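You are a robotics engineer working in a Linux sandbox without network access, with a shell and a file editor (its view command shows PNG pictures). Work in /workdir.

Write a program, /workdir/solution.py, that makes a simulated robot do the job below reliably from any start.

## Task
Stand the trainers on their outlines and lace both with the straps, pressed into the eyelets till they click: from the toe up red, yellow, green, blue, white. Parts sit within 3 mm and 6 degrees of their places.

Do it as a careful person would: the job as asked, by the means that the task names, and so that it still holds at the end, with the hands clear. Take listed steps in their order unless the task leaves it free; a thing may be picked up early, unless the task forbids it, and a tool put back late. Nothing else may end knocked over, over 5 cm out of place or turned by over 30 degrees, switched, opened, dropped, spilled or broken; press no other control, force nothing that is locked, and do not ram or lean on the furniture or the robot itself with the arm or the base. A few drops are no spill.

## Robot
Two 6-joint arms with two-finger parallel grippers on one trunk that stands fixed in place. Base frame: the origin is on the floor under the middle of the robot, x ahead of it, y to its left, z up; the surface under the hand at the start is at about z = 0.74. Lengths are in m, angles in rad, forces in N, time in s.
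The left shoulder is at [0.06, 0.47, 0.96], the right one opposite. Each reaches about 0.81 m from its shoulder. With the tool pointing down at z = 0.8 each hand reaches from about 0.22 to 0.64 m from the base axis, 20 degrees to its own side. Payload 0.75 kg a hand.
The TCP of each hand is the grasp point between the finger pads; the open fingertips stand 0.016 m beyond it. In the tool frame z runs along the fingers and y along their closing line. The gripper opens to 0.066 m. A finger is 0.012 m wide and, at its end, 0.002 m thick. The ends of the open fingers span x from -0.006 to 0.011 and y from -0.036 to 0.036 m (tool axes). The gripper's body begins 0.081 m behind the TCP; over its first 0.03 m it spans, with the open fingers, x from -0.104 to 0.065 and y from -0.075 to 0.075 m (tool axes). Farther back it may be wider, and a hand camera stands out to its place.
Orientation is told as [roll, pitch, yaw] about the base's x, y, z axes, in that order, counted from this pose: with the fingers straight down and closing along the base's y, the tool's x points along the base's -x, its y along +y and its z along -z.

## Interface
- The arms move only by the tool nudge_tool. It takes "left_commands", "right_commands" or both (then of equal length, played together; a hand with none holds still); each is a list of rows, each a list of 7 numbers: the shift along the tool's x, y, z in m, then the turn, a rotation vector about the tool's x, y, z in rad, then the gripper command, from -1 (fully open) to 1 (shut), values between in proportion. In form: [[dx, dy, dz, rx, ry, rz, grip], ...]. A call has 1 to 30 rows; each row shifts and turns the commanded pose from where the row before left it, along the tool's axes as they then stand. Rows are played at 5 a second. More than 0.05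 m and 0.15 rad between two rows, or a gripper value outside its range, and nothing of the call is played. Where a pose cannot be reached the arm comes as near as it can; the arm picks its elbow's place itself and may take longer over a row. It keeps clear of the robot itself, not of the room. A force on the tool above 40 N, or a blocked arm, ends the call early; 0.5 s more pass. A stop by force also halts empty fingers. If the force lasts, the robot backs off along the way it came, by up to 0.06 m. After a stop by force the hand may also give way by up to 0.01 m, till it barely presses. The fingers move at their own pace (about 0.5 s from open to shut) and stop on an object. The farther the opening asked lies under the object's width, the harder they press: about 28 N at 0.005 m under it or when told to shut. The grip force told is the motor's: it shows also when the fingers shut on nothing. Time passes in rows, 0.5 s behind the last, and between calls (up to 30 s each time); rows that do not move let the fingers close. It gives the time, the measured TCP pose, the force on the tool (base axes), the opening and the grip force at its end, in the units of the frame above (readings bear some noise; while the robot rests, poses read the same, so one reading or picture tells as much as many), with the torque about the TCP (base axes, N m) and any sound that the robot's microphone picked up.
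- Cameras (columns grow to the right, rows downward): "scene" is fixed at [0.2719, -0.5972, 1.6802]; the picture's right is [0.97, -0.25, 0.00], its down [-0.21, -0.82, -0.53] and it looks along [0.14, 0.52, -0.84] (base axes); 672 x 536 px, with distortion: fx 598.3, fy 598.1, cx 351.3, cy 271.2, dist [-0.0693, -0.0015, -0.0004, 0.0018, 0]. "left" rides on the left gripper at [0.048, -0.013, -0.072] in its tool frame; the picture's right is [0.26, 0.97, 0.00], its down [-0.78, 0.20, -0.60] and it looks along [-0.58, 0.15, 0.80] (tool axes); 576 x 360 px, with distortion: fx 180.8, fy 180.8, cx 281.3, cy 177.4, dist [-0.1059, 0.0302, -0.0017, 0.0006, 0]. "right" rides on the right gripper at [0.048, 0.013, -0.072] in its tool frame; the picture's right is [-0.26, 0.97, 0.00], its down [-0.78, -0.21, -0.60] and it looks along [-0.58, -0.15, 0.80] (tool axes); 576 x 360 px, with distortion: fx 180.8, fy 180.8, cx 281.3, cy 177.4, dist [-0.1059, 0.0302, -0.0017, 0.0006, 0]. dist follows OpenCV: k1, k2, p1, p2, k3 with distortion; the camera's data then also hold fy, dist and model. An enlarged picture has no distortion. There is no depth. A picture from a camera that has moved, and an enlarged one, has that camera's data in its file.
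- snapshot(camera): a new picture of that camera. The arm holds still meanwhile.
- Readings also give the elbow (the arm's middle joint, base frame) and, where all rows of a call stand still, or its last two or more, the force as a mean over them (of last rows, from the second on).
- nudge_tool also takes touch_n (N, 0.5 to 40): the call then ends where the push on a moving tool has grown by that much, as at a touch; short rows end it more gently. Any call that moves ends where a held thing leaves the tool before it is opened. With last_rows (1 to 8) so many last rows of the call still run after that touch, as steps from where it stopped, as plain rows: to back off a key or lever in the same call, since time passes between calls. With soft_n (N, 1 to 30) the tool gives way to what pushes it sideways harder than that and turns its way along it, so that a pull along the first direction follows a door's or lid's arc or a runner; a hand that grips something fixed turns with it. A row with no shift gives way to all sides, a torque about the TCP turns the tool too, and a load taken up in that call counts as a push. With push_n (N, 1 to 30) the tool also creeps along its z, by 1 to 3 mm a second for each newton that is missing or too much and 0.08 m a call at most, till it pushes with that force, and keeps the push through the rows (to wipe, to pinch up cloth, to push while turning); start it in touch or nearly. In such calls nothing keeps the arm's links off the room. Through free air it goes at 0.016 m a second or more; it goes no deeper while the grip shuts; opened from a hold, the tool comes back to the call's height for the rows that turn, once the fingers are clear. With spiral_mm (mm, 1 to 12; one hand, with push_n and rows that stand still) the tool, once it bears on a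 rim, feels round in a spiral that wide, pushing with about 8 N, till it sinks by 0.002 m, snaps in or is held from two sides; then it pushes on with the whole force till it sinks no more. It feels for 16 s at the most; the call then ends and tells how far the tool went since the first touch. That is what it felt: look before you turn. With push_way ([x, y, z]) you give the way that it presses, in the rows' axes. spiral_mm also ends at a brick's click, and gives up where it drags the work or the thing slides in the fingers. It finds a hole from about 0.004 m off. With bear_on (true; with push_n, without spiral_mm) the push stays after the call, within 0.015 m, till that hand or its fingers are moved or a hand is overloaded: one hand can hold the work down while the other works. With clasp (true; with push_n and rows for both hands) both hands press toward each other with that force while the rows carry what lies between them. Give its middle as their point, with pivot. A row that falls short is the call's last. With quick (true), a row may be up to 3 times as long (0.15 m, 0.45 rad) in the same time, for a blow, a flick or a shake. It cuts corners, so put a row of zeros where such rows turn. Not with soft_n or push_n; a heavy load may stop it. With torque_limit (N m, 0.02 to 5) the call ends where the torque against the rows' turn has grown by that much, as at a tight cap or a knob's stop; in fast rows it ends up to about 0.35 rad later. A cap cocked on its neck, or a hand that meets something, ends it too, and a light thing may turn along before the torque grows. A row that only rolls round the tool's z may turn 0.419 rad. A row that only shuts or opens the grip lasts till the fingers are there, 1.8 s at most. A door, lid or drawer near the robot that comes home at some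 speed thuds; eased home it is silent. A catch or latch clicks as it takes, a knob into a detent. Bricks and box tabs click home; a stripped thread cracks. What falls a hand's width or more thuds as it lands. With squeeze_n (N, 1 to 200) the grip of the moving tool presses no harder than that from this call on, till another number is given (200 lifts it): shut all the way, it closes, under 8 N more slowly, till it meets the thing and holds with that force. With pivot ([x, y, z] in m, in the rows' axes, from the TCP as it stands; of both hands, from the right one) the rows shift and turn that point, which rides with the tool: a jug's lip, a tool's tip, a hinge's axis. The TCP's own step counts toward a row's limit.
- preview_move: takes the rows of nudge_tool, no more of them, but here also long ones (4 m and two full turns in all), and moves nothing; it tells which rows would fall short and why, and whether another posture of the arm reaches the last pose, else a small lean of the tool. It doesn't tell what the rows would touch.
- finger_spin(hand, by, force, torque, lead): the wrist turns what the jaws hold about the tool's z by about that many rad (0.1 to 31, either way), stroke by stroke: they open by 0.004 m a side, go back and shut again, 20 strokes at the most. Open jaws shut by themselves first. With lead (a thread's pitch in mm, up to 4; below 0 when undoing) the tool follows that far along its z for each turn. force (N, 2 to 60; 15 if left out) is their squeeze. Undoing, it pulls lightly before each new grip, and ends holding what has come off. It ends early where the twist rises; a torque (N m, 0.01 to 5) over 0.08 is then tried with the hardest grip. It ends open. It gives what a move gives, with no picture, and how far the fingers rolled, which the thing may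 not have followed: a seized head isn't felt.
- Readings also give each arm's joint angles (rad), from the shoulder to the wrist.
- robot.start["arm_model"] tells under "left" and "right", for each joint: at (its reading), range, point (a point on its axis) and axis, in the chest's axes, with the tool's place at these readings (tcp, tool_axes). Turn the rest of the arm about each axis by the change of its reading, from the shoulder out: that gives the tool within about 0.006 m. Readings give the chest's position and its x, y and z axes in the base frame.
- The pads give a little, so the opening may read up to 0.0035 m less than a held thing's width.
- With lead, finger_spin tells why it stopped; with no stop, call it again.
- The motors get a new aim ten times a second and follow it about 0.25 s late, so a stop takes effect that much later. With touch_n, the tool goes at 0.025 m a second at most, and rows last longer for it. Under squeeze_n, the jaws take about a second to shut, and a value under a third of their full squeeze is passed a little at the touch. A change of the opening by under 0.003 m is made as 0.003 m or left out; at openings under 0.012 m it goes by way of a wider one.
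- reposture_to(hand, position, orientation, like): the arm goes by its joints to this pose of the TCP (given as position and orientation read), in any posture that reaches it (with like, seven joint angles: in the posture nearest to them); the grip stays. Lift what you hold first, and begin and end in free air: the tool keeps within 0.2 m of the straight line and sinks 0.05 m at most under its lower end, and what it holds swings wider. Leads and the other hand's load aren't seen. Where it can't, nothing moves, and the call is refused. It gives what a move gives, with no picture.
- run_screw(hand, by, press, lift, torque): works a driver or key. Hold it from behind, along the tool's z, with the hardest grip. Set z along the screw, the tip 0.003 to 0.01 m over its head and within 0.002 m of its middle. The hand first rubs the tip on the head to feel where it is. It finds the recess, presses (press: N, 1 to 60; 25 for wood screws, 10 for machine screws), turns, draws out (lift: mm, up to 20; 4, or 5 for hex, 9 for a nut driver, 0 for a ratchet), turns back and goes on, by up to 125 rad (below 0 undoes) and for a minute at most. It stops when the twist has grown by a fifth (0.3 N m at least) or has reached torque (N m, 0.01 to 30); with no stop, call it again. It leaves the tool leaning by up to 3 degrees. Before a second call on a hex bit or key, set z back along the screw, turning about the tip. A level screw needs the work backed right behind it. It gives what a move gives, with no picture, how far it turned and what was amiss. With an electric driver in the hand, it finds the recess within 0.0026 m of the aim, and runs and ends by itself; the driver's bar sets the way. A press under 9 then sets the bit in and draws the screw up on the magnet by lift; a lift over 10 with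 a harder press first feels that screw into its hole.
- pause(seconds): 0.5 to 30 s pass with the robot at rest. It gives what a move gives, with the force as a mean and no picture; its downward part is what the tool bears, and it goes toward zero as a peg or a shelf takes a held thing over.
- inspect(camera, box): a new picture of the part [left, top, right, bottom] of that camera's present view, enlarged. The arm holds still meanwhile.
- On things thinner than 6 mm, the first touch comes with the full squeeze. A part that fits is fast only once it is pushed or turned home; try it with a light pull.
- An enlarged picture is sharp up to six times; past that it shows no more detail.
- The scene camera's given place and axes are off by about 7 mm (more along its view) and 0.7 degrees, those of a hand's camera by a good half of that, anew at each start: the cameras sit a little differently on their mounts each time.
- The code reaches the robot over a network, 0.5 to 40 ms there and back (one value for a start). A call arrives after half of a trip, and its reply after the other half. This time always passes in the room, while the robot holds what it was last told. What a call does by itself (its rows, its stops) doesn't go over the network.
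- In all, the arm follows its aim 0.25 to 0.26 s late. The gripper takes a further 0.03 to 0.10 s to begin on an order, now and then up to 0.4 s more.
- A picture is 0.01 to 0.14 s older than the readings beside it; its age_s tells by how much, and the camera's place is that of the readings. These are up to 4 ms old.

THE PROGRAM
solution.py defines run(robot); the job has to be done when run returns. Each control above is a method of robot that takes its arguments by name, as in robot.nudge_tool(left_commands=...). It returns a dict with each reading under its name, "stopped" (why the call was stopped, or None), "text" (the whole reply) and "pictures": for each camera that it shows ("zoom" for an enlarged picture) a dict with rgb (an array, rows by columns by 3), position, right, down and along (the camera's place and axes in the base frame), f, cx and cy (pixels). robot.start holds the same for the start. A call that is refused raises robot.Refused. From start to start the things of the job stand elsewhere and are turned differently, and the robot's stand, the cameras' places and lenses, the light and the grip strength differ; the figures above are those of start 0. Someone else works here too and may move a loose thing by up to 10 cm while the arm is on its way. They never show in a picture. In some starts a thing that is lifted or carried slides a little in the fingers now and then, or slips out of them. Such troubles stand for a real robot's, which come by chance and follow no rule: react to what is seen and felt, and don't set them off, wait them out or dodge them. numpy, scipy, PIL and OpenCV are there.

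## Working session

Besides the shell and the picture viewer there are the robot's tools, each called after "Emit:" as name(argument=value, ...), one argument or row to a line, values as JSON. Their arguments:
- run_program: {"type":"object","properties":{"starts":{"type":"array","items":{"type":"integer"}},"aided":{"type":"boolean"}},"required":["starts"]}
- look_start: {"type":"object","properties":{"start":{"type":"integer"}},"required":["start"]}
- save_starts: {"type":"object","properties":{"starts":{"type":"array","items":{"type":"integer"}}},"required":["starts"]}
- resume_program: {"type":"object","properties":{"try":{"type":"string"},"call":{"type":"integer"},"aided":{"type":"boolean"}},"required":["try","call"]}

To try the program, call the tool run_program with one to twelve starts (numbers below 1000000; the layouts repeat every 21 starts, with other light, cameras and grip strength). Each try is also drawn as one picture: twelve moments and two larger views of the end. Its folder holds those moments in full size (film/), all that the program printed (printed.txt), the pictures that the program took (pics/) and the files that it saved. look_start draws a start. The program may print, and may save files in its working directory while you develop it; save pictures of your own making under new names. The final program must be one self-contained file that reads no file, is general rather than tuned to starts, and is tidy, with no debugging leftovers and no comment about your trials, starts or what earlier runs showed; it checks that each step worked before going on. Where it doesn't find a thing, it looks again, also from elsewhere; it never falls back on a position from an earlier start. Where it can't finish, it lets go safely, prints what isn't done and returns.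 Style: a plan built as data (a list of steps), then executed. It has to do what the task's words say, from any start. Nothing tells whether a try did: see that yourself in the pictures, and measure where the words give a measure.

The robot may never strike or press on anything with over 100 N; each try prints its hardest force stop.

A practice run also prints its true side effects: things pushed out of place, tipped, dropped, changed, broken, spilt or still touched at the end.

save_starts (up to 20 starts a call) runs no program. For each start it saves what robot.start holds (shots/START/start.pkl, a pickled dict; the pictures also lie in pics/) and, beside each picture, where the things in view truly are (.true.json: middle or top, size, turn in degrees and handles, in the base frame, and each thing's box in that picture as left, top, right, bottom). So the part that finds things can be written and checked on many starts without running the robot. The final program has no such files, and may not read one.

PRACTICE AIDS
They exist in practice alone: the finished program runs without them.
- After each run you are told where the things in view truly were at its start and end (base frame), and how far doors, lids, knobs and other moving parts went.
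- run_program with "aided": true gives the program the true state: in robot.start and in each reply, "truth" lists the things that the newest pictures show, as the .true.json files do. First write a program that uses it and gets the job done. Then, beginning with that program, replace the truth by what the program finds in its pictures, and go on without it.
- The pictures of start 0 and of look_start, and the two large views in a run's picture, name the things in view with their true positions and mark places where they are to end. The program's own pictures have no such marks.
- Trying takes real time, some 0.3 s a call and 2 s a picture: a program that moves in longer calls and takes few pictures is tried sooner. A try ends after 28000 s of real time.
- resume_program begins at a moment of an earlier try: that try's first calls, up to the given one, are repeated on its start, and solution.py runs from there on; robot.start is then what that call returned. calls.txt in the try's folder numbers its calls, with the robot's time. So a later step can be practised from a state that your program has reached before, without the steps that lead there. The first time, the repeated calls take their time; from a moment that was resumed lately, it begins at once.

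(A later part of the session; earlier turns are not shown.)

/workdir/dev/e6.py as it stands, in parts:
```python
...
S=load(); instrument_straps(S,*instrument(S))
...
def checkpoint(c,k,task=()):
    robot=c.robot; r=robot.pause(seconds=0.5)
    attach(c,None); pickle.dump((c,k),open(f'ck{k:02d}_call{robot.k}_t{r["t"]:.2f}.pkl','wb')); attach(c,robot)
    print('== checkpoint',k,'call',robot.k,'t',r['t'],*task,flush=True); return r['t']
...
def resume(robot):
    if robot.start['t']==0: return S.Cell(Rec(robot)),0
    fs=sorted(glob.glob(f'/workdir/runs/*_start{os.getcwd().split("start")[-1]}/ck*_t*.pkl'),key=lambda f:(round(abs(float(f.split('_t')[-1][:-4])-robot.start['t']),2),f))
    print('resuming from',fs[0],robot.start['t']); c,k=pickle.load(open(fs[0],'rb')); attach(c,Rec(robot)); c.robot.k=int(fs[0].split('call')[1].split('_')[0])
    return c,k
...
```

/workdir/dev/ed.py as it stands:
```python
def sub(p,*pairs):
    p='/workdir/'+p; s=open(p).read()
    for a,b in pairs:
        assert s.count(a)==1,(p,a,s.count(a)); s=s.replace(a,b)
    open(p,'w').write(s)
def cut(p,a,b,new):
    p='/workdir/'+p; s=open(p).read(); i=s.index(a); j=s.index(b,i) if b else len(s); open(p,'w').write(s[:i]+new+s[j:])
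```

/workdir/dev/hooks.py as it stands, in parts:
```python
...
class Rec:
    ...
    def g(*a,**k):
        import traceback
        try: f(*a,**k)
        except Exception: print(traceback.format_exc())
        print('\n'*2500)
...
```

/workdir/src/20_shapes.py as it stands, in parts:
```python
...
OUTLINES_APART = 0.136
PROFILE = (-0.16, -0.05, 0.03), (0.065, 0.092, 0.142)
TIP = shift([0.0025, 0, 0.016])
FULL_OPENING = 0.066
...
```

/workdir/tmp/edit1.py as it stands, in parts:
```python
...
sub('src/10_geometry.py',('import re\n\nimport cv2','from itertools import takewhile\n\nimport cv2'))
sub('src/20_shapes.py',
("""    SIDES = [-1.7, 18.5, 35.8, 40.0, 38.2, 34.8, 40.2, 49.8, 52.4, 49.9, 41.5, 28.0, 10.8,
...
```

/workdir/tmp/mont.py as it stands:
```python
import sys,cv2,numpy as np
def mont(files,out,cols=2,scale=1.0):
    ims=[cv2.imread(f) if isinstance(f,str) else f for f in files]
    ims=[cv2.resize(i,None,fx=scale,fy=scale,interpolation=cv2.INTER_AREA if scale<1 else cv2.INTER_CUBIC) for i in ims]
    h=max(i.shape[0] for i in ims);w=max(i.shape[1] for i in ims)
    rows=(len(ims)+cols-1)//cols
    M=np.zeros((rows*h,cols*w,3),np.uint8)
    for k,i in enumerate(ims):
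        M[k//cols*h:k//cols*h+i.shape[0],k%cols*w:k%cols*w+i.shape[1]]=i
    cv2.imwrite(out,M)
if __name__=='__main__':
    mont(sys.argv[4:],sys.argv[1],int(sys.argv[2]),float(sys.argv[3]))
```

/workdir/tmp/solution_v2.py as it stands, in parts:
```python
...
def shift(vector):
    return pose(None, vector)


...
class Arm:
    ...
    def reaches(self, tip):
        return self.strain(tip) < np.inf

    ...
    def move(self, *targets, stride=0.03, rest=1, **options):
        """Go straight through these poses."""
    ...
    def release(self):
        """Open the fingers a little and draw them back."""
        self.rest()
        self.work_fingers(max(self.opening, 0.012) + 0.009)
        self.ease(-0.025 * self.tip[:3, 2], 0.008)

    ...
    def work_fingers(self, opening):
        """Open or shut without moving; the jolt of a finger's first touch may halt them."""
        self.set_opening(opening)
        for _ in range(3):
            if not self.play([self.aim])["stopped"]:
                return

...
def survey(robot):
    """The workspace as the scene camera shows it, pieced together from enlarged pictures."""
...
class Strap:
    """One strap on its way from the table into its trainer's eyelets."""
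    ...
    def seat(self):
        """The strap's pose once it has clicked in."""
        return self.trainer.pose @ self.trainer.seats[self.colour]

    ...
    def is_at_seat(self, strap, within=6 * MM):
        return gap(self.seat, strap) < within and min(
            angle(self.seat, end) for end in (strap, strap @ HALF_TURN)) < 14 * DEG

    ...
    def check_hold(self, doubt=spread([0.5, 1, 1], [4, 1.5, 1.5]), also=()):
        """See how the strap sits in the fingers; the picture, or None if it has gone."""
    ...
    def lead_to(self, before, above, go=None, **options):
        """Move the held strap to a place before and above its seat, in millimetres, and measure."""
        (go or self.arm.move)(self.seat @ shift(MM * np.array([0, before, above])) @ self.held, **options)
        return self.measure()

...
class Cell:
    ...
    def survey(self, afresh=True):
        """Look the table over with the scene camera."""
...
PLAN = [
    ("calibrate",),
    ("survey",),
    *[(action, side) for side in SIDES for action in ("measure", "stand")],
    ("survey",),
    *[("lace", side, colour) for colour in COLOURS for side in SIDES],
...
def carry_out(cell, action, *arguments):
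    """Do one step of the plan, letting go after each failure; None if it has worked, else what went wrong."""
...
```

```bash
cd /workdir; python3 - <<'E'
import sys; sys.path.insert(0,'dev')
from ed import *
sub('src/20_shapes.py',('''PROFILE = (-0.16, -0.05, 0.03), (0.065, 0.092, 0.142)
''','''PROFILE = (-0.16, -0.05, 0.03), (0.065, 0.092, 0.142)  # places along a trainer, and its heights over the table
'''))
E
cat > dev/e24.py <<'E'
"""provoked drops on and beside the trainers"""
from e6 import *
thread=S.Strap.thread
class Dropped(BaseException): pass
def provoke(d):
    def f(s):
        S.Strap.thread=thread; s.eyelets_missing=True
        if s.is_at_seat(s.pose): return thread(s)
        s.lead_to(12,26,s.arm.travel)
        if abs(d[0])>15: s.arm.move(s.seat@S.shift(np.array([0,12e-3,40e-3]))@s.held,s.seat@S.shift(np.array([d[0],d[1],40])*1e-3)@s.held)
        t=s.seat@S.shift(np.array(d)*1e-3)@s.held
        if s.arm.reaches(t): s.arm.move(t)
        s.check_hold(); s.eyelets_missing=False
        s.arm.work_fingers(0.03); s.arm.work_fingers(0); s.check_hold(); s.arm.release(); raise Dropped
    S.Strap.thread=f
@guarded
def run(robot,total=850):
    c,k=resume(robot); n=int(os.getcwd().split('start')[-1]); t=robot.start['t']; g=np.random.default_rng(n)
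    now=lambda:max(a.reply['t'] for a in c.arms.values())
    if k<7:
        for task in S.PLAN[:7]: S.carry_out(c,*task)
        t=checkpoint(c,7)
    def draw(i):
        if i==0: return (g.uniform(-2,2),g.uniform(6,14),g.uniform(8,14))
        if g.random()<.5: return (g.uniform(-14,14),g.uniform(0,50),g.uniform(20,35))
        return (g.choice([-1,1])*g.uniform(16,70),g.uniform(0,80),g.uniform(20,40))
    try:
        for j,(_,side,col) in enumerate(S.PLAN[7:17]):
            if j+7<k: continue
            last=None
            for i in range(3):
                t0=now(); LIMIT[0]=t0+330; d=draw(i)
                if i<2 and t0<total: provoke(d)
                try: r=S.carry_out(c,'lace',side,col)
                except Dropped: r='dropped'
                if last: print(f'RESULT {side} {col} drop {np.round(last)} -> {r} in {now()-t0:.0f}s',flush=True)
                last=d
                if r!='dropped': break
                print('PROVOKED',np.round(d))
            S.Strap.thread=thread
            if r: break
            checkpoint(c,8+j,(side,col))
            if now()>total: break
    except Stop: print(f'RESULT {side} {col} drop {np.round(last) if last else None} too long')
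    LIMIT[0]=1e9; c.survey()
E
cat > solution.py <<'E'
import sys; sys.path.insert(0,'/workdir/dev'); import e24
def run(robot): e24.run(robot)
E
cd tmp && python3 -c "
import sys; sys.path.insert(0,'/workdir/dev'); import e24; S=e24.S; print(len(S.RESTS),len(S.FALLEN),len(S.ASTRAY),len(S.TUMBLED))"; cd ..
```

```text
69 287 863 2376
```

Emit:
run_program(
  starts=[22,23,24,25,27,28,30,31,58,1020],
  aided=true,
)

```text
start 22: the program ran to its end; ended at 700 s after 785 calls; force stops 21, the hardest at 40 N; side effects: none; picture: runs/085_start22/film.png
truly, at the start (base frame, m): washed left trainer middle [0.539, -0.234, 0.801], turned 87.0 degrees; washed right trainer middle [0.557, 0.178, 0.801], turned 85.0 degrees; red lace strap middle [0.387, -0.376, 0.744], turned 69.0 degrees; yellow lace strap middle [0.7, -0.358, 0.744], turned -69.0 degrees; green lace strap middle [0.445, -0.363, 0.757], turned -90.0 degrees; blue lace strap middle [0.315, -0.248, 0.744], turned -134.0 degrees; white lace strap middle [0.355, -0.094, 0.744], turned 69.0 degrees; red lace strap middle [0.35, 0.267, 0.744], turned -56.0 degrees; yellow lace strap middle [0.332, 0.149, 0.744], turned -149.0 degrees; green lace strap middle [0.509, 0.356, 0.744], turned -2.0 degrees; blue lace strap middle [0.631, 0.4, 0.744], turned 39.0 degrees; white lace strap middle [0.663, 0.298, 0.744], turned -22.0 degrees; tongue of the washed left trainer middle [0.54, -0.236, 0.828], turned to -0.0 degrees (shut 0.0, open 50.0); tongue of the washed right trainer middle [0.559, 0.179, 0.828], turned to -0.0 degrees (shut 0.0, open 50.0); pleated air filter middle [0.435, -0.53, 0.75], turned -90.0 degrees; cartridge cap middle [0.6, -0.457, 0.753], turned -90.0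 degrees
truly, at the end (base frame, m): 
truly, parts that move: tongue of the washed left trainer turns from 0 (shut) to 50 (open) degrees: -0 at the start, -0 to -0 on the way, -0 at the end; tongue of the washed right trainer turns from 0 (shut) to 50 (open) degrees: -0 at the start, -0 to -0 on the way, -0 at the end

start 23: the program ran to its end; ended at 848 s after 1024 calls; force stops 0; side effects: none; picture: runs/085_start23/film.png
truly, at the start (base frame, m): washed left trainer middle [0.563, -0.229, 0.801], turned 88.0 degrees; washed right trainer middle [0.571, 0.183, 0.801], turned 86.0 degrees; red lace strap middle [0.525, -0.363, 0.757], turned -90.0 degrees; yellow lace strap middle [0.305, -0.323, 0.744], turned 94.0 degrees; green lace strap middle [0.332, -0.224, 0.744], turned 4.0 degrees; blue lace strap middle [0.409, -0.352, 0.744], turned -72.0 degrees; white lace strap middle [0.33, -0.103, 0.744], turned -147.0 degrees; yellow lace strap middle [0.355, 0.176, 0.744], turned 80.0 degrees; green lace strap middle [0.3, 0.145, 0.744], turned 111.0 degrees; blue lace strap middle [0.621, 0.392, 0.744], turned 143.0 degrees; white lace strap middle [0.274, 0.024, 0.744], turned -78.0 degrees; tongue of the washed left trainer middle [0.564, -0.231, 0.828], turned to -0.0 degrees (shut 0.0, open 50.0); tongue of the washed right trainer middle [0.572, 0.184, 0.828], turned to -0.0 degrees (shut 0.0, open 50.0); pleated air filter middle [0.435, -0.53, 0.75], turned -90.0 degrees; cartridge cap middle [0.6, -0.457, 0.753], turned -90.0 degrees; filter grille middle [0.518, -0.53, 0.747], turned -90.0 degrees
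truly, at the end (base frame, m): washed left trainer middle [0.558, -0.098, 0.813], turned 89.0 degrees; washed right trainer middle [0.56, 0.036, 0.813], turned 90.0 degrees; red lace strap middle [0.524, -0.098, 0.836], turned 88.0 degrees; yellow lace strap middle [0.53, -0.096, 0.839], turned 89.0 degrees; green lace strap middle [0.332, -0.224, 0.744], turned 4.0 degrees; blue lace strap middle [0.409, -0.352, 0.744], turned -72.0 degrees; white lace strap middle [0.33, -0.103, 0.744], turned -147.0 degrees; red lace strap middle [0.526, 0.038, 0.836], turned 91.0 degrees; yellow lace strap middle [0.355, 0.176, 0.744], turned 80.0 degrees; green lace strap middle [0.3, 0.145, 0.744], turned 111.0 degrees; blue lace strap middle [0.621, 0.392, 0.744], turned 143.0 degrees; white lace strap middle [0.274, 0.024, 0.744], turned -78.0 degrees
truly, parts that move: tongue of the washed left trainer turns from 0 (shut) to 50 (open) degrees: -0 at the start, -0 to -0 on the way, -0 at the end; tongue of the washed right trainer turns from 0 (shut) to 50 (open) degrees: -0 at the start, -0 to -0 on the way, -0 at the end

start 24: the program ran to its end; ended at 501 s after 529 calls; force stops 0; side effects: tr red left is still touched; picture: runs/085_start24/film.png
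truly, at the start (base frame, m): washed left trainer middle [0.524, -0.239, 0.801], turned 90.0 degrees; washed right trainer middle [0.557, 0.175, 0.801], turned 89.0 degrees; red lace strap middle [0.525, -0.363, 0.757], turned -90.0 degrees; yellow lace strap middle [0.605, -0.363, 0.757], turned -90.0 degrees; green lace strap middle [0.445, -0.363, 0.757], turned -90.0 degrees; blue lace strap middle [0.755, -0.291, 0.744], turned -87.0 degrees; white lace strap middle [0.355, -0.347, 0.744], turned 105.0 degrees; red lace strap middle [0.669, 0.289, 0.744], turned 88.0 degrees; yellow lace strap middle [0.394, 0.285, 0.744], turned 110.0 degrees; green lace strap middle [0.605, 0.303, 0.757], turned -90.0 degrees; blue lace strap middle [0.323, 0.226, 0.744], turned -124.0 degrees; white lace strap middle [0.632, 0.399, 0.744], turned 156.0 degrees; tongue of the washed left trainer middle [0.526, -0.241, 0.828], turned to -0.0 degrees (shut 0.0, open 50.0); tongue of the washed right trainer middle [0.559, 0.176, 0.828], turned to -0.0 degrees (shut 0.0, open 50.0); blue foam bottle middle [0.53, 0.415, 0.793], turned -90.0 degrees; pleated air filter middle [0.435, -0.53, 0.75], turned -90.0 degrees
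truly, at the end (base frame, m): washed left trainer middle [0.558, -0.098, 0.813], turned 89.0 degrees; washed right trainer middle [0.559, 0.037, 0.813], turned 90.0 degrees; red lace strap middle [-0.008, -0.222, 0.98], turned -164.0 degrees; yellow lace strap middle [0.605, -0.363, 0.757], turned -90.0 degrees; green lace strap middle [0.445, -0.363, 0.757], turned -90.0 degrees; blue lace strap middle [0.755, -0.291, 0.744], turned -87.0 degrees; white lace strap middle [0.355, -0.347, 0.744], turned 105.0 degrees; red lace strap middle [0.669, 0.289, 0.744], turned 88.0 degrees; yellow lace strap middle [0.394, 0.285, 0.744], turned 110.0 degrees; green lace strap middle [0.605, 0.303, 0.757], turned -90.0 degrees; blue lace strap middle [0.323, 0.226, 0.744], turned -124.0 degrees; white lace strap middle [0.632, 0.399, 0.744], turned 156.0 degrees
truly, parts that move: tongue of the washed left trainer turns from 0 (shut) to 50 (open) degrees: -0 at the start, -0 to -0 on the way, -0 at the end; tongue of the washed right trainer turns from 0 (shut) to 50 (open) degrees: -0 at the start, -0 to -0 on the way, -0 at the end

start 25: the program ran to its end; ended at 585 s after 584 calls; force stops 1, the hardest at 40 N; side effects: none; picture: runs/085_start25/film.png
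truly, at the start (base frame, m): washed left trainer middle [0.56, -0.246, 0.801], turned 90.0 degrees; washed right trainer middle [0.573, 0.187, 0.801], turned 93.0 degrees; red lace strap middle [0.427, -0.386, 0.757], turned -22.0 degrees; yellow lace strap middle [0.282, -0.165, 0.744], turned 78.0 degrees; green lace strap middle [0.282, -0.275, 0.744], turned 24.0 degrees; blue lace strap middle [0.723, -0.373, 0.744], turned 47.0 degrees; white lace strap middle [0.41, -0.334, 0.744], turned 51.0 degrees; red lace strap middle [0.339, 0.174, 0.744], turned 175.0 degrees; yellow lace strap middle [0.363, 0.299, 0.744], turned 125.0 degrees; white lace strap middle [0.621, 0.401, 0.744], turned -100.0 degrees; tongue of the washed right trainer middle [0.575, 0.189, 0.828], turned to -0.0 degrees (shut 0.0, open 50.0); tongue of the washed left trainer middle [0.562, -0.248, 0.828], turned to -0.0 degrees (shut 0.0, open 50.0); blue foam bottle middle [0.53, 0.415, 0.793], turned -90.0 degrees; pleated air filter middle [0.435, -0.53, 0.75], turned -90.0 degrees; cartridge cap middle [0.6, -0.457, 0.753], turned -90.0 degrees; filter grille middle [0.518, -0.53, 0.747], turned -90.0 degrees
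truly, at the end (base frame, m): washed left trainer middle [0.562, -0.096, 0.813], turned 89.0 degrees; washed right trainer middle [0.559, 0.038, 0.813], turned 89.0 degrees; red lace strap middle [0.513, -0.122, 0.825], turned 85.0 degrees; yellow lace strap middle [0.282, -0.165, 0.744], turned 78.0 degrees; green lace strap middle [0.282, -0.275, 0.744], turned 24.0 degrees; blue lace strap middle [0.723, -0.373, 0.744], turned 47.0 degrees; white lace strap middle [0.41, -0.334, 0.744], turned 51.0 degrees; red lace strap middle [0.339, 0.174, 0.744], turned 175.0 degrees; yellow lace strap middle [0.363, 0.299, 0.744], turned 125.0 degrees; green lace strap middle [0.605, 0.303, 0.757], turned -90.0 degrees; blue lace strap middle [0.728, 0.288, 0.744], turned -9.0 degrees; white lace strap middle [0.621, 0.401, 0.744], turned -100.0 degrees
truly, parts that move: tongue of the washed right trainer turns from 0 (shut) to 50 (open) degrees: -0 at the start, -0 to -0 on the way, -0 at the end; tongue of the washed left trainer turns from 0 (shut) to 50 (open) degrees: -0 at the start, -0 to -0 on the way, -0 at the end

start 27: the program ran to its end; ended at 648 s after 777 calls; force stops 1, the hardest at 40 N; side effects: none; picture: runs/085_start27/film.png
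truly, at the start (base frame, m): washed left trainer middle [0.581, -0.248, 0.801], turned 91.0 degrees; washed right trainer middle [0.582, 0.178, 0.801], turned 85.0 degrees; red lace strap middle [0.258, -0.124, 0.744], turned -132.0 degrees; yellow lace strap middle [0.74, -0.356, 0.744], turned -152.0 degrees; green lace strap middle [0.285, -0.295, 0.744], turned -39.0 degrees; blue lace strap middle [0.378, -0.326, 0.744], turned 70.0 degrees; white lace strap middle [0.346, -0.167, 0.744], turned -174.0 degrees; red lace strap middle [0.282, 0.237, 0.744], turned 53.0 degrees; yellow lace strap middle [0.366, 0.117, 0.744], turned 78.0 degrees; green lace strap middle [0.608, 0.416, 0.744], turned -16.0 degrees; blue lace strap middle [0.485, 0.303, 0.757], turned -90.0 degrees; white lace strap middle [0.525, 0.303, 0.757], turned -90.0 degrees; tongue of the washed left trainer middle [0.583, -0.251, 0.828], turned to -0.0 degrees (shut 0.0, open 50.0); pleated air filter middle [0.435, -0.53, 0.75], turned -90.0 degrees; cartridge cap middle [0.6, -0.457, 0.753], turned -90.0 degrees; tongue of the washed right trainer middle [0.583, 0.179, 0.828], turned to -0.0 degrees (shut 0.0, open 50.0)
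truly, at the end (base frame, m): washed left trainer middle [0.559, -0.098, 0.813], turned 89.0 degrees; washed right trainer middle [0.559, 0.039, 0.813], turned 90.0 degrees; red lace strap middle [0.524, -0.099, 0.836], turned 88.0 degrees; yellow lace strap middle [0.74, -0.356, 0.744], turned -152.0 degrees; green lace strap middle [0.285, -0.295, 0.744], turned -39.0 degrees; blue lace strap middle [0.378, -0.326, 0.744], turned 70.0 degrees; white lace strap middle [0.346, -0.167, 0.744], turned -174.0 degrees; red lace strap middle [0.512, 0.04, 0.828], turned 89.0 degrees; yellow lace strap middle [0.366, 0.117, 0.744], turned 78.0 degrees; green lace strap middle [0.608, 0.416, 0.744], turned -16.0 degrees; blue lace strap middle [0.485, 0.303, 0.757], turned -90.0 degrees; white lace strap middle [0.525, 0.303, 0.757], turned -90.0 degrees
truly, parts that move: tongue of the washed left trainer turns from 0 (shut) to 50 (open) degrees: -0 at the start, -0 to -0 on the way, -0 at the end; tongue of the washed right trainer turns from 0 (shut) to 50 (open) degrees: -0 at the start, -0 to -0 on the way, -0 at the end

start 28: the program ran to its end; ended at 877 s after 855 calls; force stops 0; side effects: tr yellow left is still touched; picture: runs/085_start28/film.png
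truly, at the start (base frame, m): washed left trainer middle [0.571, -0.2, 0.801], turned 90.0 degrees; washed right trainer middle [0.593, 0.212, 0.801], turned 88.0 degrees; red lace strap middle [0.353, -0.072, 0.744], turned -177.0 degrees; yellow lace strap middle [0.363, -0.224, 0.744], turned -50.0 degrees; green lace strap middle [0.263, -0.179, 0.744], turned -9.0 degrees; blue lace strap middle [0.248, -0.293, 0.744], turned -173.0 degrees; white lace strap middle [0.485, -0.313, 0.757], turned -90.0 degrees; red lace strap middle [0.289, 0.396, 0.744], turned 164.0 degrees; yellow lace strap middle [0.625, 0.467, 0.744], turned 6.0 degrees; green lace strap middle [0.737, 0.355, 0.744], turned -155.0 degrees; blue lace strap middle [0.339, 0.117, 0.744], turned 165.0 degrees; white lace strap middle [0.525, 0.353, 0.757], turned -90.0 degrees; tongue of the washed left trainer middle [0.573, -0.202, 0.828], turned to -0.0 degrees (shut 0.0, open 50.0); tongue of the washed right trainer middle [0.595, 0.214, 0.828], turned to -0.0 degrees (shut 0.0, open 50.0); pleated air filter middle [0.435, -0.48, 0.75], turned -90.0 degrees; cartridge cap middle [0.6, -0.407, 0.753], turned -90.0 degrees
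truly, at the end (base frame, m): washed left trainer middle [0.561, -0.048, 0.813], turned 89.0 degrees; washed right trainer middle [0.562, 0.086, 0.813], turned 90.0 degrees; red lace strap middle [0.339, -0.301, 0.744], turned 159.0 degrees; yellow lace strap middle [-0.001, -0.226, 1.006], turned 18.0 degrees; green lace strap middle [0.263, -0.179, 0.744], turned -9.0 degrees; blue lace strap middle [0.248, -0.293, 0.744], turned -173.0 degrees; white lace strap middle [0.485, -0.313, 0.757], turned -90.0 degrees; red lace strap middle [0.528, 0.087, 0.836], turned -89.0 degrees; yellow lace strap middle [0.625, 0.467, 0.744], turned 6.0 degrees; green lace strap middle [0.737, 0.355, 0.744], turned -155.0 degrees; blue lace strap middle [0.339, 0.117, 0.744], turned 165.0 degrees; white lace strap middle [0.525, 0.353, 0.757], turned -90.0 degrees
truly, parts that move: tongue of the washed left trainer turns from 0 (shut) to 50 (open) degrees: -0 at the start, -0 to -0 on the way, -0 at the end; tongue of the washed right trainer turns from 0 (shut) to 50 (open) degrees: -0 at the start, -0 to -0 on the way, -0 at the end

start 30: the program ran to its end; ended at 1178 s after 1360 calls; force stops 1, the hardest at 40 N; side effects: none; picture: runs/085_start30/film.png
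truly, at the start (base frame, m): washed left trainer middle [0.578, -0.243, 0.801], turned 91.0 degrees; washed right trainer middle [0.484, 0.175, 0.801], turned 91.0 degrees; red lace strap middle [0.356, -0.37, 0.744], turned -39.0 degrees; yellow lace strap middle [0.605, -0.363, 0.757], turned -90.0 degrees; green lace strap middle [0.413, -0.403, 0.744], turned -93.0 degrees; blue lace strap middle [0.565, -0.363, 0.757], turned -90.0 degrees; white lace strap middle [0.323, -0.008, 0.744], turned 71.0 degrees; red lace strap middle [0.407, 0.289, 0.744], turned 72.0 degrees; yellow lace strap middle [0.527, 0.359, 0.744], turned -11.0 degrees; green lace strap middle [0.681, 0.213, 0.744], turned -147.0 degrees; white lace strap middle [0.302, 0.303, 0.744], turned 51.0 degrees; tongue of the washed left trainer middle [0.58, -0.245, 0.828], turned to -0.0 degrees (shut 0.0, open 50.0); tongue of the washed right trainer middle [0.486, 0.177, 0.828], turned to -0.0 degrees (shut 0.0, open 50.0); pleated air filter middle [0.435, -0.53, 0.75], turned -90.0 degrees; cartridge cap middle [0.6, -0.457, 0.753], turned -90.0 degrees
truly, at the end (base frame, m): washed left trainer middle [0.56, -0.097, 0.813], turned 89.0 degrees; washed right trainer middle [0.558, 0.038, 0.813], turned 91.0 degrees; red lace strap middle [0.526, -0.098, 0.836], turned -92.0 degrees; yellow lace strap middle [0.542, -0.099, 0.845], turned -92.0 degrees; green lace strap middle [0.413, -0.403, 0.744], turned -93.0 degrees; blue lace strap middle [0.565, -0.363, 0.757], turned -90.0 degrees; white lace strap middle [0.323, -0.008, 0.744], turned 71.0 degrees; red lace strap middle [0.524, 0.039, 0.836], turned 92.0 degrees; yellow lace strap middle [0.53, 0.037, 0.839], turned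 89.0 degrees; green lace strap middle [0.681, 0.213, 0.744], turned -147.0 degrees; blue lace strap middle [0.689, 0.295, 0.744], turned -137.0 degrees; white lace strap middle [0.302, 0.303, 0.744], turned 51.0 degrees
truly, parts that move: tongue of the washed left trainer turns from 0 (shut) to 50 (open) degrees: -0 at the start, -0 to -0 on the way, -0 at the end; tongue of the washed right trainer turns from 0 (shut) to 50 (open) degrees: -0 at the start, -0 to -0 on the way, -0 at the end

start 31: the program ran to its end; ended at 535 s after 563 calls; force stops 0; side effects: tr left is still touched; tr red left is still touched; picture: runs/085_start31/film.png
truly, at the start (base frame, m): washed left trainer middle [0.601, -0.229, 0.801], turned 87.0 degrees; washed right trainer middle [0.564, 0.162, 0.801], turned 86.0 degrees; red lace strap middle [0.28, -0.135, 0.744], turned 88.0 degrees; yellow lace strap middle [0.281, -0.341, 0.744], turned -105.0 degrees; green lace strap middle [0.726, -0.369, 0.744], turned 77.0 degrees; blue lace strap middle [0.565, -0.363, 0.757], turned -90.0 degrees; white lace strap middle [0.485, -0.363, 0.757], turned -90.0 degrees; red lace strap middle [0.314, 0.329, 0.744], turned 154.0 degrees; yellow lace strap middle [0.284, 0.189, 0.744], turned 77.0 degrees; green lace strap middle [0.618, 0.358, 0.744], turned -175.0 degrees; blue lace strap middle [0.351, 0.027, 0.744], turned -124.0 degrees; white lace strap middle [0.525, 0.303, 0.757], turned -90.0 degrees; tongue of the washed right trainer middle [0.566, 0.163, 0.828], turned to -0.0 degrees (shut 0.0, open 50.0); tongue of the washed left trainer middle [0.603, -0.231, 0.828], turned to -0.0 degrees (shut 0.0, open 50.0); pleated air filter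 middle [0.435, -0.53, 0.75], turned -90.0 degrees
truly, at the end (base frame, m): washed left trainer middle [-0.02, -0.2, 0.955], turned -167.0 degrees; washed right trainer middle [0.558, 0.037, 0.813], turned 89.0 degrees; red lace strap middle [-0.017, -0.218, 0.992], turned 13.0 degrees; yellow lace strap middle [0.281, -0.341, 0.744], turned -105.0 degrees; green lace strap middle [0.726, -0.369, 0.744], turned 77.0 degrees; blue lace strap middle [0.565, -0.363, 0.757], turned -90.0 degrees; white lace strap middle [0.485, -0.363, 0.757], turned -90.0 degrees; red lace strap middle [0.314, 0.329, 0.744], turned 154.0 degrees; yellow lace strap middle [0.284, 0.189, 0.744], turned 77.0 degrees; green lace strap middle [0.618, 0.358, 0.744], turned -175.0 degrees; blue lace strap middle [0.351, 0.027, 0.744], turned -124.0 degrees; white lace strap middle [0.525, 0.303, 0.757], turned -90.0 degrees; tongue of the washed left trainer middle [-0.023, -0.186, 0.977], turned to -0.0 degrees (shut 0.0, open 50.0)
truly, parts that move: tongue of the washed right trainer turns from 0 (shut) to 50 (open) degrees: -0 at the start, -0 to -0 on the way, -0 at the end; tongue of the washed left trainer turns from 0 (shut) to 50 (open) degrees: -0 at the start, -0 to -0 on the way, -0 at the end

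start 58: the program ran to its end; ended at 960 s after 1164 calls; force stops 1, the hardest at 40 N; side effects: none; picture: runs/085_start58/film.png
truly, at the start (base frame, m): washed left trainer middle [0.595, -0.239, 0.801], turned 94.0 degrees; washed right trainer middle [0.583, 0.176, 0.801], turned 85.0 degrees; red lace strap middle [0.28, -0.306, 0.744], turned 10.0 degrees; yellow lace strap middle [0.378, -0.243, 0.744], turned 39.0 degrees; green lace strap middle [0.445, -0.363, 0.757], turned -90.0 degrees; blue lace strap middle [0.361, -0.411, 0.744], turned -87.0 degrees; white lace strap middle [0.689, -0.345, 0.744], turned -17.0 degrees; red lace strap middle [0.302, 0.028, 0.744], turned 139.0 degrees; yellow lace strap middle [0.646, 0.35, 0.744], turned -135.0 degrees; green lace strap middle [0.605, 0.303, 0.757], turned -90.0 degrees; white lace strap middle [0.382, 0.134, 0.744], turned -102.0 degrees; tongue of the washed left trainer middle [0.597, -0.241, 0.828], turned to -0.0 degrees (shut 0.0, open 50.0); tongue of the washed right trainer middle [0.585, 0.177, 0.828], turned to -0.0 degrees (shut 0.0, open 50.0); pleated air filter middle [0.435, -0.53, 0.75], turned -90.0 degrees; cartridge cap middle [0.6, -0.457, 0.753], turned -90.0 degrees; filter grille middle [0.518, -0.53, 0.747], turned -90.0 degrees
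truly, at the end (base frame, m): 
truly, parts that move: tongue of the washed left trainer turns from 0 (shut) to 50 (open) degrees: -0 at the start, -0 to -0 on the way, -0 at the end; tongue of the washed right trainer turns from 0 (shut) to 50 (open) degrees: -0 at the start, -0 to -0 on the way, -0 at the end

start 1020: the program ran to its end; ended at 843 s after 1068 calls; force stops 0; side effects: none; picture: runs/085_start1020/film.png
truly, at the start (base frame, m): washed left trainer middle [0.445, -0.228, 0.801], turned 89.0 degrees; washed right trainer middle [0.596, 0.17, 0.801], turned 88.0 degrees; red lace strap middle [0.667, -0.348, 0.744], turned -110.0 degrees; yellow lace strap middle [0.328, -0.353, 0.744], turned 84.0 degrees; green lace strap middle [0.322, -0.022, 0.744], turned 117.0 degrees; blue lace strap middle [0.574, -0.32, 0.757], turned -23.0 degrees; white lace strap middle [0.681, -0.203, 0.744], turned -100.0 degrees; red lace strap middle [0.565, 0.303, 0.757], turned -90.0 degrees; yellow lace strap middle [0.697, 0.283, 0.744], turned 114.0 degrees; green lace strap middle [0.316, 0.133, 0.744], turned 74.0 degrees; blue lace strap middle [0.485, 0.303, 0.757], turned -90.0 degrees; white lace strap middle [0.602, 0.416, 0.744], turned 37.0 degrees; tongue of the washed left trainer middle [0.447, -0.23, 0.828], turned to -0.0 degrees (shut 0.0, open 50.0); tongue of the washed right trainer middle [0.597, 0.171, 0.828], turned to -0.0 degrees (shut 0.0, open 50.0); pleated air filter middle [0.435, -0.53, 0.75], turned -90.0 degrees; cartridge cap middle [0.6, -0.457, 0.753], turned -90.0 degrees
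truly, at the end (base frame, m): washed left trainer middle [0.558, -0.098, 0.813], turned 91.0 degrees; washed right trainer middle [0.559, 0.038, 0.813], turned 90.0 degrees; red lace strap middle [0.524, -0.1, 0.836], turned 91.0 degrees; yellow lace strap middle [0.531, -0.112, 0.842], turned 89.0 degrees; green lace strap middle [0.322, -0.022, 0.744], turned 117.0 degrees; blue lace strap middle [0.574, -0.32, 0.757], turned -23.0 degrees; white lace strap middle [0.681, -0.203, 0.744], turned -100.0 degrees; red lace strap middle [0.525, 0.039, 0.836], turned 91.0 degrees; yellow lace strap middle [0.697, 0.283, 0.744], turned 114.0 degrees; green lace strap middle [0.316, 0.133, 0.744], turned 74.0 degrees; blue lace strap middle [0.485, 0.303, 0.757], turned -90.0 degrees; white lace strap middle [0.602, 0.416, 0.744], turned 37.0 degrees
truly, parts that move: tongue of the washed left trainer turns from 0 (shut) to 50 (open) degrees: -0 at the start, -0 to -0 on the way, -0 at the end; tongue of the washed right trainer turns from 0 (shut) to 50 (open) degrees: -0 at the start, -0 to -0 on the way, -0 at the end
```

```bash
cd /workdir; for r in runs/085_*; do echo == $r; grep -a "RESULT\|Error\|FAILED" $r/printed.txt | cut -c1-150; done
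```

```text
== runs/085_start1020
RESULT left red drop [0. 8. 8.] -> dropped in 35s
ATTEMPT FAILED the right arm cannot reach there
ATTEMPT FAILED the right arm cannot reach there
RESULT left red drop [39. 39. 31.] -> None in 153s
RESULT right red drop [-2. 13. 12.] -> dropped in 35s
RESULT right red drop [63. 19. 26.] -> None in 36s
ATTEMPT FAILED the yellow strap of the left trainer was not found
ATTEMPT FAILED the yellow strap of the left trainer was not found
RESULT left yellow drop [ 1. 14. 14.] too long
== runs/085_start22
ATTEMPT FAILED the right arm cannot reach there
RESULT left red drop [-1.  8.  9.] -> dropped in 94s
RESULT left red drop [-69.  68.  37.] -> None in 38s
RESULT right red drop [-0.  9.  9.] -> dropped in 38s
ATTEMPT FAILED the red strap of the right trainer is not laced
RESULT right red drop [-39.   8.  27.] too long
== runs/085_start23
RESULT left red drop [ 1. 11.  9.] -> dropped in 34s
RESULT left red drop [ 4. 43. 23.] -> None in 68s
ATTEMPT FAILED the left arm cannot reach there
RESULT right red drop [-1.  7. 11.] -> dropped in 107s
RESULT right red drop [-3. 27. 30.] -> None in 72s
ATTEMPT FAILED the yellow strap of the left trainer was not found
ATTEMPT FAILED the yellow strap of the left trainer was not found
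RESULT left yellow drop [ 1. 14.  8.] too long
== runs/085_start24
RESULT left red drop [-1.  9. 11.] -> dropped in 34s
RESULT left red drop [-47.  70.  22.] too long
== runs/085_start25
ATTEMPT FAILED the right arm cannot reach there
RESULT left red drop [-1.  6.  9.] -> dropped in 75s
ATTEMPT FAILED the red strap of the left trainer is not laced
RESULT left red drop [-14.  10.  35.] too long
== runs/085_start27
RESULT left red drop [1. 9. 9.] -> dropped in 63s
RESULT left red drop [12. 39. 20.] -> None in 62s
ATTEMPT FAILED the left arm cannot reach there
ATTEMPT FAILED the left arm cannot reach there
ATTEMPT FAILED the left arm cannot reach there
ATTEMPT FAILED the left arm cannot reach there
ATTEMPT FAILED the left arm cannot reach there
ATTEMPT FAILED the left arm cannot reach there
ATTEMPT FAILED the left arm cannot reach there
RESULT right red drop [-1. 13. 13.] too long
== runs/085_start28
RESULT left red drop [ 1. 13. 13.] -> dropped in 32s
RESULT left red drop [-13.  16.  33.] -> None in 66s
RESULT right red drop [ 1.  7. 14.] -> dropped in 63s
RESULT right red drop [-9. 26. 29.] -> None in 42s
RESULT left yellow drop [ 0.  7. 12.] -> dropped in 101s
ATTEMPT FAILED the right arm cannot reach there
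RESULT left yellow drop [-6. 48. 35.] too long
== runs/085_start30
RESULT left red drop [-1.  9.  9.] -> dropped in 34s
RESULT left red drop [-63.  26.  22.] -> None in 69s
RESULT right red drop [ 2.  9. 11.] -> dropped in 162s
RESULT right red drop [49. 59. 30.] -> None in 53s
RESULT left yellow drop [-0.  7. 13.] -> dropped in 111s
RESULT left yellow drop [-29.  26.  24.] -> None in 86s
ATTEMPT FAILED the yellow strap of the right trainer was not found
RESULT right yellow drop [-1.  7.  9.] too long
== runs/085_start31
ATTEMPT FAILED the right arm cannot reach there
RESULT left red drop [ 2.  7. 12.] -> dropped in 66s
ATTEMPT FAILED the right arm cannot reach there
ATTEMPT FAILED the right arm cannot reach there
RESULT left red drop [ 5.  2. 21.] too long
== runs/085_start58
ATTEMPT FAILED the right arm cannot reach there
RESULT left red drop [-1. 13.  9.] -> dropped in 88s
RESULT left red drop [10.  7. 25.] -> None in 79s
RESULT right red drop [-1. 14. 11.] -> dropped in 75s
RESULT right red drop [ 2. 47. 33.] -> None in 84s
RESULT left yellow drop [1. 7. 9.] -> dropped in 65s
ATTEMPT FAILED the yellow strap of the left trainer was not found
RESULT left yellow drop [41.  3. 28.] too long
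```

```bash
cd /workdir; cat > tmp/rl.sh <<'E'
#!/bin/bash
# rl.sh run nth-provoked [count] [width]: log after the nth provoked drop
grep -av '^$' /workdir/runs/$1/printed.txt | sed 's/  */ /g; s/\[ /[/g; s/ \]/]/g; s/the force on the tool passed its limit at \([0-9]*\) N (the readings\?/\1N/; s/stopped in row \([0-9]*\) ([a-z]* hand):/stop r\1/; s/; the commanded pose is now the//' | awk -v n=$2 '/^PROVOKED/{c++} c>=n' | grep -av "ease \|measure \[" | head -${3:-60} | cut -c1-${4:-130}
E
chmod +x tmp/rl.sh; tmp/rl.sh 085_start27 3 70
```

```text
PROVOKED [-1. 13. 13.]
310s is_seated red False [-0.6 -1.4 -6.5] [-39.8 -2.7 -1.2] sup 0.15/29
312s confirm True sup 0.60/94 [0.514 0.044 0.828] yaw89 up[0.75 0.03 0.67]
 grasp L-ends slant60 lean0 flip1 askew0 trouble 0.08 kerb -79.3 jams 0
316s track True sup 0.57/151 [-4.6 6.7 -37.6] [4.9 11.8 -0.1]
317s track True sup 0.60/143 [-10.6 1.6 -18.3] [5.9 24.6 0.3]
319s track False sup 0.24/66 [-0.6 -4.6 -8.] [-0.1 -0.5 -0.3]
319s pinch False w25.9
321s is_seated red False [0.4 -0.9 -5.7] [-38.3 -6.9 0.2] sup 0.16/30
323s confirm True sup 0.61/94 [0.514 0.044 0.829] yaw89 up[0.76 0.02 0.65]
 grasp S-hgt slant90 lean0 flip1 askew0 trouble 0.00 kerb -70.1 jams 0
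327s track True sup 0.69/92 [0.9 -17.3 -40.2] [-34.2 -5.9 -0.1]
ATTEMPT FAILED the left arm cannot reach there
327s pinch False w20.7
332s is_seated red False [0.4 -1. -5.7] [-38.6 -7.2 0.6] sup 0.16/29
334s confirm False sup 0.48/31 [0.526 -0.009 0.767] yaw-60 up[0.93 -0.2 0.3]
334s confirm False sup 0.58/89 [0.513 0.049 0.84] yaw90 up[0. 0. 1.]
334s confirm False sup 0.37/33 [0.536 0.045 0.766] yaw120 up[-0.45 0.78 0.42]
334s confirm False sup 0.58/91 [0.511 0.046 0.83] yaw90 up[1. -0. 0.]
334s confirm False sup 0.17/11 [0.532 -0.001 0.767] yaw-45 up[-0.05 -0.95 0.3]
334s confirm False sup 0.39/29 [0.528 0.051 0.774] yaw-30 up[-0.12 0.88 -0.45]
334s seek_near False [0.528 0.046 0.836]
339s confirm False sup 0.42/33 [0.562 0.034 0.755] yaw128 up[0. 0. -1.]
339s confirm False sup 0.42/35 [0.544 -0.011 0.766] yaw-90 up[-0.71 -0.54 0.45]
339s confirm False sup 0.42/35 [0.543 0.047 0.77] yaw15 up[-0.26 0.97 -0.]
339s seek_near False [0.51 0.044 0.74]
344s scene_hints red strap of the right trainer [[(0.558), (0.111)], [(0.539), (0.105)], [(0.541), (0.066)]]
351s confirm False sup 0.32/15 [0.52 0.04 0.774] yaw-60 up[0.35 -0.61 0.71]
351s seek_near False [0.558 0.111 0.746]
352s confirm False sup 0.28/22 [0.528 0.035 0.774] yaw-75 up[-0.23 0.88 -0.42]
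352s confirm False sup 0.40/19 [0.529 0.015 0.774] yaw84 up[0.07 0.7 0.71]
352s confirm False sup 0.23/19 [0.526 -0.021 0.77] yaw-30 up[-0.5 -0.87 0.]
352s seek_near False [0.539 0.105 0.775]
354s confirm False sup 0.39/47 [0.532 0.018 0.774] yaw72 up[0.22 0.67 0.71]
354s confirm False sup 0.40/34 [0.52 -0.012 0.774] yaw-105 up[0.82 0.34 -0.45]
354s confirm False sup 0.33/24 [0.526 -0.011 0.764] yaw-105 up[-0.2 -0.74 0.64]
354s confirm False sup 0.44/37 [0.528 0.047 0.776] yaw-75 up[-0.2 0.74 -0.64]
354s seek_near False [0.541 0.066 0.766]
356s confirm False sup 0.44/28 [0.526 -0.008 0.767] yaw-60 up[0.93 -0.2 0.3]
356s confirm False sup 0.59/94 [0.513 0.049 0.84] yaw-90 up[0. 0. 1.]
356s confirm False sup 0.38/31 [0.529 0.052 0.774] yaw-30 up[-0.12 0.88 -0.45]
356s confirm False sup 0.60/85 [0.52 0.043 0.82] yaw-90 up[0. 0. 1.]
356s confirm False sup 0.39/27 [0.533 -0.002 0.767] yaw-45 up[-0.05 -0.95 0.3]
356s confirm False sup 0.26/29 [0.528 0.052 0.774] yaw-30 up[-0.12 0.88 -0.45]
356s seek_near False [0.528 0.046 0.836]
362s seek_near False [0.681 0.225 0.741]
364s seek_near False [0.641 0.395 0.741]
366s seek_near False [0.491 0.375 0.741]
368s seek_near False [0.491 0.215 0.741]
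370s seek_near False [0.321 0.376 0.741]
372s seek_near False [0.321 0.196 0.741]
374s seek_near False [0.31 0.016 0.741]
376s confirm False sup 0.29/21 [0.551 -0.012 0.766] yaw-30 up[0.82 0.34 0.45]
376s confirm False sup 0.32/32 [0.556 0.049 0.773] yaw0 up[-0.64 0.71 -0.3]
376s seek_near False [0.46 0.045 0.741]
378s confirm False sup 0.39/21 [0.519 0.002 0.77] yaw-135 up[0.71 -0.71 -0.]
378s seek_near False [0.66 0.045 0.741]
380s confirm False sup 0.45/29 [0.526 -0.006 0.77] yaw-75 up[0.97 0.26 -0.]
380s confirm False sup 0.59/90 [0.513 0.049 0.84] yaw-90 up[0. 0. 1.]
380s confirm False sup 0.41/32 [0.536 0.046 0.766] yaw120 up[-0.45 0.78 0.42]
380s confirm True sup 0.63/98 [0.515 0.044 0.828] yaw89 up[0.74 0.03 0.67]
 grasp S-ends slant78 lean0 flip-1 askew0 trouble 0.00 kerb -77.7 jams 0
388s track True sup 0.59/142 [-9.4 -0.7 -47.6] [-1.8 15.2 -0.9]
390s track True sup 0.79/136 [-6.5 0.1 -29.5] [-2.9 14.8 -1.2]
ATTEMPT FAILED the left arm cannot reach there
390s pinch False w25.9
396s is_seated red False [-0.6 -1.9 -6.6] [-40.4 -3.1 -0.8] sup 0.10/18
399s confirm True sup 0.61/92 [0.514 0.045 0.828] yaw89 up[0.76 0.02 0.65]
 grasp S-ends slant90 lean0 flip1 askew0 trouble 0.00 kerb -76.4 jams 0
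403s track True sup 0.50/122 [22.1 -2.2 -44.6] [-2.8 -31.9 -2.7]
```

```bash
cd /workdir; tmp/rl.sh 085_start23 5 45; ls runs/085_start23/o*yellow* | sed -n 10,40p | xargs -n1 basename | tr '\n' ' '
```

```text
PROVOKED [1. 14. 8.]
507s is_seated yellow False [2.4 5.8 -6.1] [14.7 1.9 -1.1] sup 0.27/57
509s confirm False sup 0.27/26 [0.535 -0.111 0.774] yaw90 up[0. -0.91 -0.42]
509s confirm False sup 0.20/17 [0.535 -0.046 0.766] yaw-90 up[-0. -0.91 0.42]
509s confirm False sup 0.37/26 [0.517 -0.162 0.766] yaw30 up[0.78 0.45 0.42]
509s confirm False sup 0.32/30 [0.61 -0.064 0.861] yaw180 up[0.42 -0. 0.91]
509s confirm False sup 0.39/17 [0.538 -0.108 0.766] yaw-45 up[-0.12 -0.88 0.45]
509s confirm False sup 0.38/23 [0.453 -0.05 0.821] yaw165 up[0.41 -0.11 0.91]
509s seek_near False [0.532 -0.101 0.844]
514s confirm False sup 0.28/37 [0.553 -0.102 0.766] yaw45 up[0.64 0.64 0.42]
514s confirm False sup 0.27/29 [0.495 -0.163 0.773] yaw-120 up[0.93 0.2 -0.3]
514s confirm False sup 0.15/21 [0.524 -0.161 0.754] yaw165 up[0. 0. 1.]
514s confirm False sup 0.29/35 [0.555 -0.08 0.776] yaw-75 up[0.58 0.57 -0.58]
514s confirm False sup 0.27/13 [0.543 -0.112 0.765] yaw36 up[0.34 0.25 0.91]
514s confirm False sup 0.39/18 [0.434 -0.148 0.774] yaw-150 up[0.78 0.45 -0.42]
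514s seek_near False [0.519 -0.1 0.74]
521s scene_hints yellow strap of the left trainer [[(0.656), (-0.155)], [(0.45), (-0.166)], [(0.71), (-0.186)], [(0.708), (-0.132)
528s confirm False sup 0.15/14 [0.7 -0.134 0.766] yaw15 up[0.88 0.23 0.42]
528s confirm False sup 0.14/25 [0.652 -0.164 0.765] yaw144 up[-0.34 0.25 0.91]
528s confirm False sup 0.31/28 [0.7 -0.132 0.765] yaw36 up[0.34 0.25 0.91]
528s confirm False sup 0.32/27 [0.756 -0.11 0.776] yaw15 up[-0.57 0.58 -0.58]
528s seek_near False [0.656 -0.155 0.767]
531s confirm False sup 0.10/11 [0.464 -0.162 0.762] yaw-165 up[-0.55 -0.15 0.82]
531s confirm False sup 0.26/15 [0.392 -0.085 0.765] yaw72 up[0.13 0.4 0.91]
531s confirm False sup 0.17/7 [0.386 -0.159 0.774] yaw120 up[0.45 -0.78 -0.42]
531s confirm False sup 0.22/11 [0.467 -0.163 0.762] yaw-165 up[-0.55 -0.15 0.82]
531s seek_near False [0.45 -0.166 0.776]
534s confirm False sup 0.31/27 [0.698 -0.129 0.777] yaw48 up[0.61 0.67 0.42]
534s confirm False sup 0.14/19 [0.65 -0.154 0.77] yaw90 up[1. -0. 0.]
534s confirm False sup 0.27/19 [0.755 -0.069 0.778] yaw45 up[-0.41 -0.41 -0.82]
534s confirm False sup 0.38/13 [0.705 -0.123 0.765] yaw48 up[0.28 0.31 0.91]
534s confirm False sup 0.30/25 [0.648 -0.159 0.774] yaw60 up[0.35 0.61 0.71]
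534s seek_near False [0.71 -0.186 0.767]
537s confirm False sup 0.30/30 [0.536 -0.11 0.774] yaw90 up[0. -0.91 -0.42]
537s confirm False sup 0.40/66 [0.479 -0.039 0.789] yaw30 up[-0.37 -0.21 -0.91]
537s confirm False sup 0.37/26 [0.514 -0.163 0.767] yaw-30 up[0.91 0.29 0.3]
537s confirm False sup 0.36/37 [0.61 -0.063 0.861] yaw0 up[0.42 0. 0.91]
537s confirm False sup 0.39/17 [0.538 -0.109 0.766] yaw-45 up[-0.12 -0.88 0.45]
537s confirm False sup 0.35/29 [0.453 -0.05 0.821] yaw-15 up[0.41 -0.11 0.91]
537s seek_near False [0.532 -0.101 0.844]
543s confirm False sup 0.38/14 [0.653 -0.15 0.762] yaw60 up[0.29 0.5 0.82]
543s seek_near False [0.673 -0.28 0.741]
545s confirm False sup 0.39/22 [0.601 -0.518 0.774] yaw-90 up[0. 0.91 -0.42]
545s confirm False sup 0.32/41 [0.593 -0.537 0.754] yaw75 up[0. 0. 1.]
545s seek_near False [0.633 -0.45 0.741]
o198_509s_yellow_seek20.jpg o199_509s_yellow_seek37.jpg o200_509s_yellow_seek32.jpg o201_509s_yellow_seek39.jpg o202_509s_yellow_seek38.jpg o203_514s_yellow_seek28.jpg o204_514s_yellow_seek27.jpg o205_514s_yellow_seek15.jpg o206_514s_yellow_seek29.jpg o207_514s_yellow_seek27.jpg o208_514s_yellow_seek39.jpg o210_528s_yellow_seek15.jpg o211_528s_yellow_seek14.jpg o212_528s_yellow_seek31.jpg o213_528s_yellow_seek32.jpg o214_531s_yellow_seek10.jpg o215_531s_yellow_seek26.jpg o216_531s_yellow_seek17.jpg o217_531s_yellow_seek22.jpg o218_534s_yellow_seek31.jpg o219_534s_yellow_seek14.jpg o220_534s_yellow_seek27.jpg o221_534s_yellow_seek38.jpg o222_534s_yellow_seek30.jpg o223_537s_yellow_seek30.jpg o224_537s_yellow_seek40.jpg o225_537s_yellow_seek37.jpg o226_537s_yellow_seek36.jpg o227_537s_yellow_seek39.jpg o228_537s_yellow_seek35.jpg o229_543s_yellow_seek38.jpg 
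```

```bash
cd /workdir; ls runs/085_start23/o19[0-9]* | xargs -n1 basename | tr '\n' ' '; python3 tmp/mont.py tmp/m.png 3 0.9 runs/085_start23/o19[6789]* $(ls runs/085_start27/o*_31[2679]s* runs/085_start27/o*_327s* | head -5)
```

```text
o190_486s_yellow_track87.jpg o191_487s_yellow_track94.jpg o192_491s_yellow_hold94.jpg o193_497s_yellow_hold94.jpg o194_497s_eye91_151.jpg o195_498s_yellow_hold90.jpg o196_507s_yellow_seated27.jpg o197_509s_yellow_seek27.jpg o198_509s_yellow_seek20.jpg o199_509s_yellow_seek37.jpg 
```

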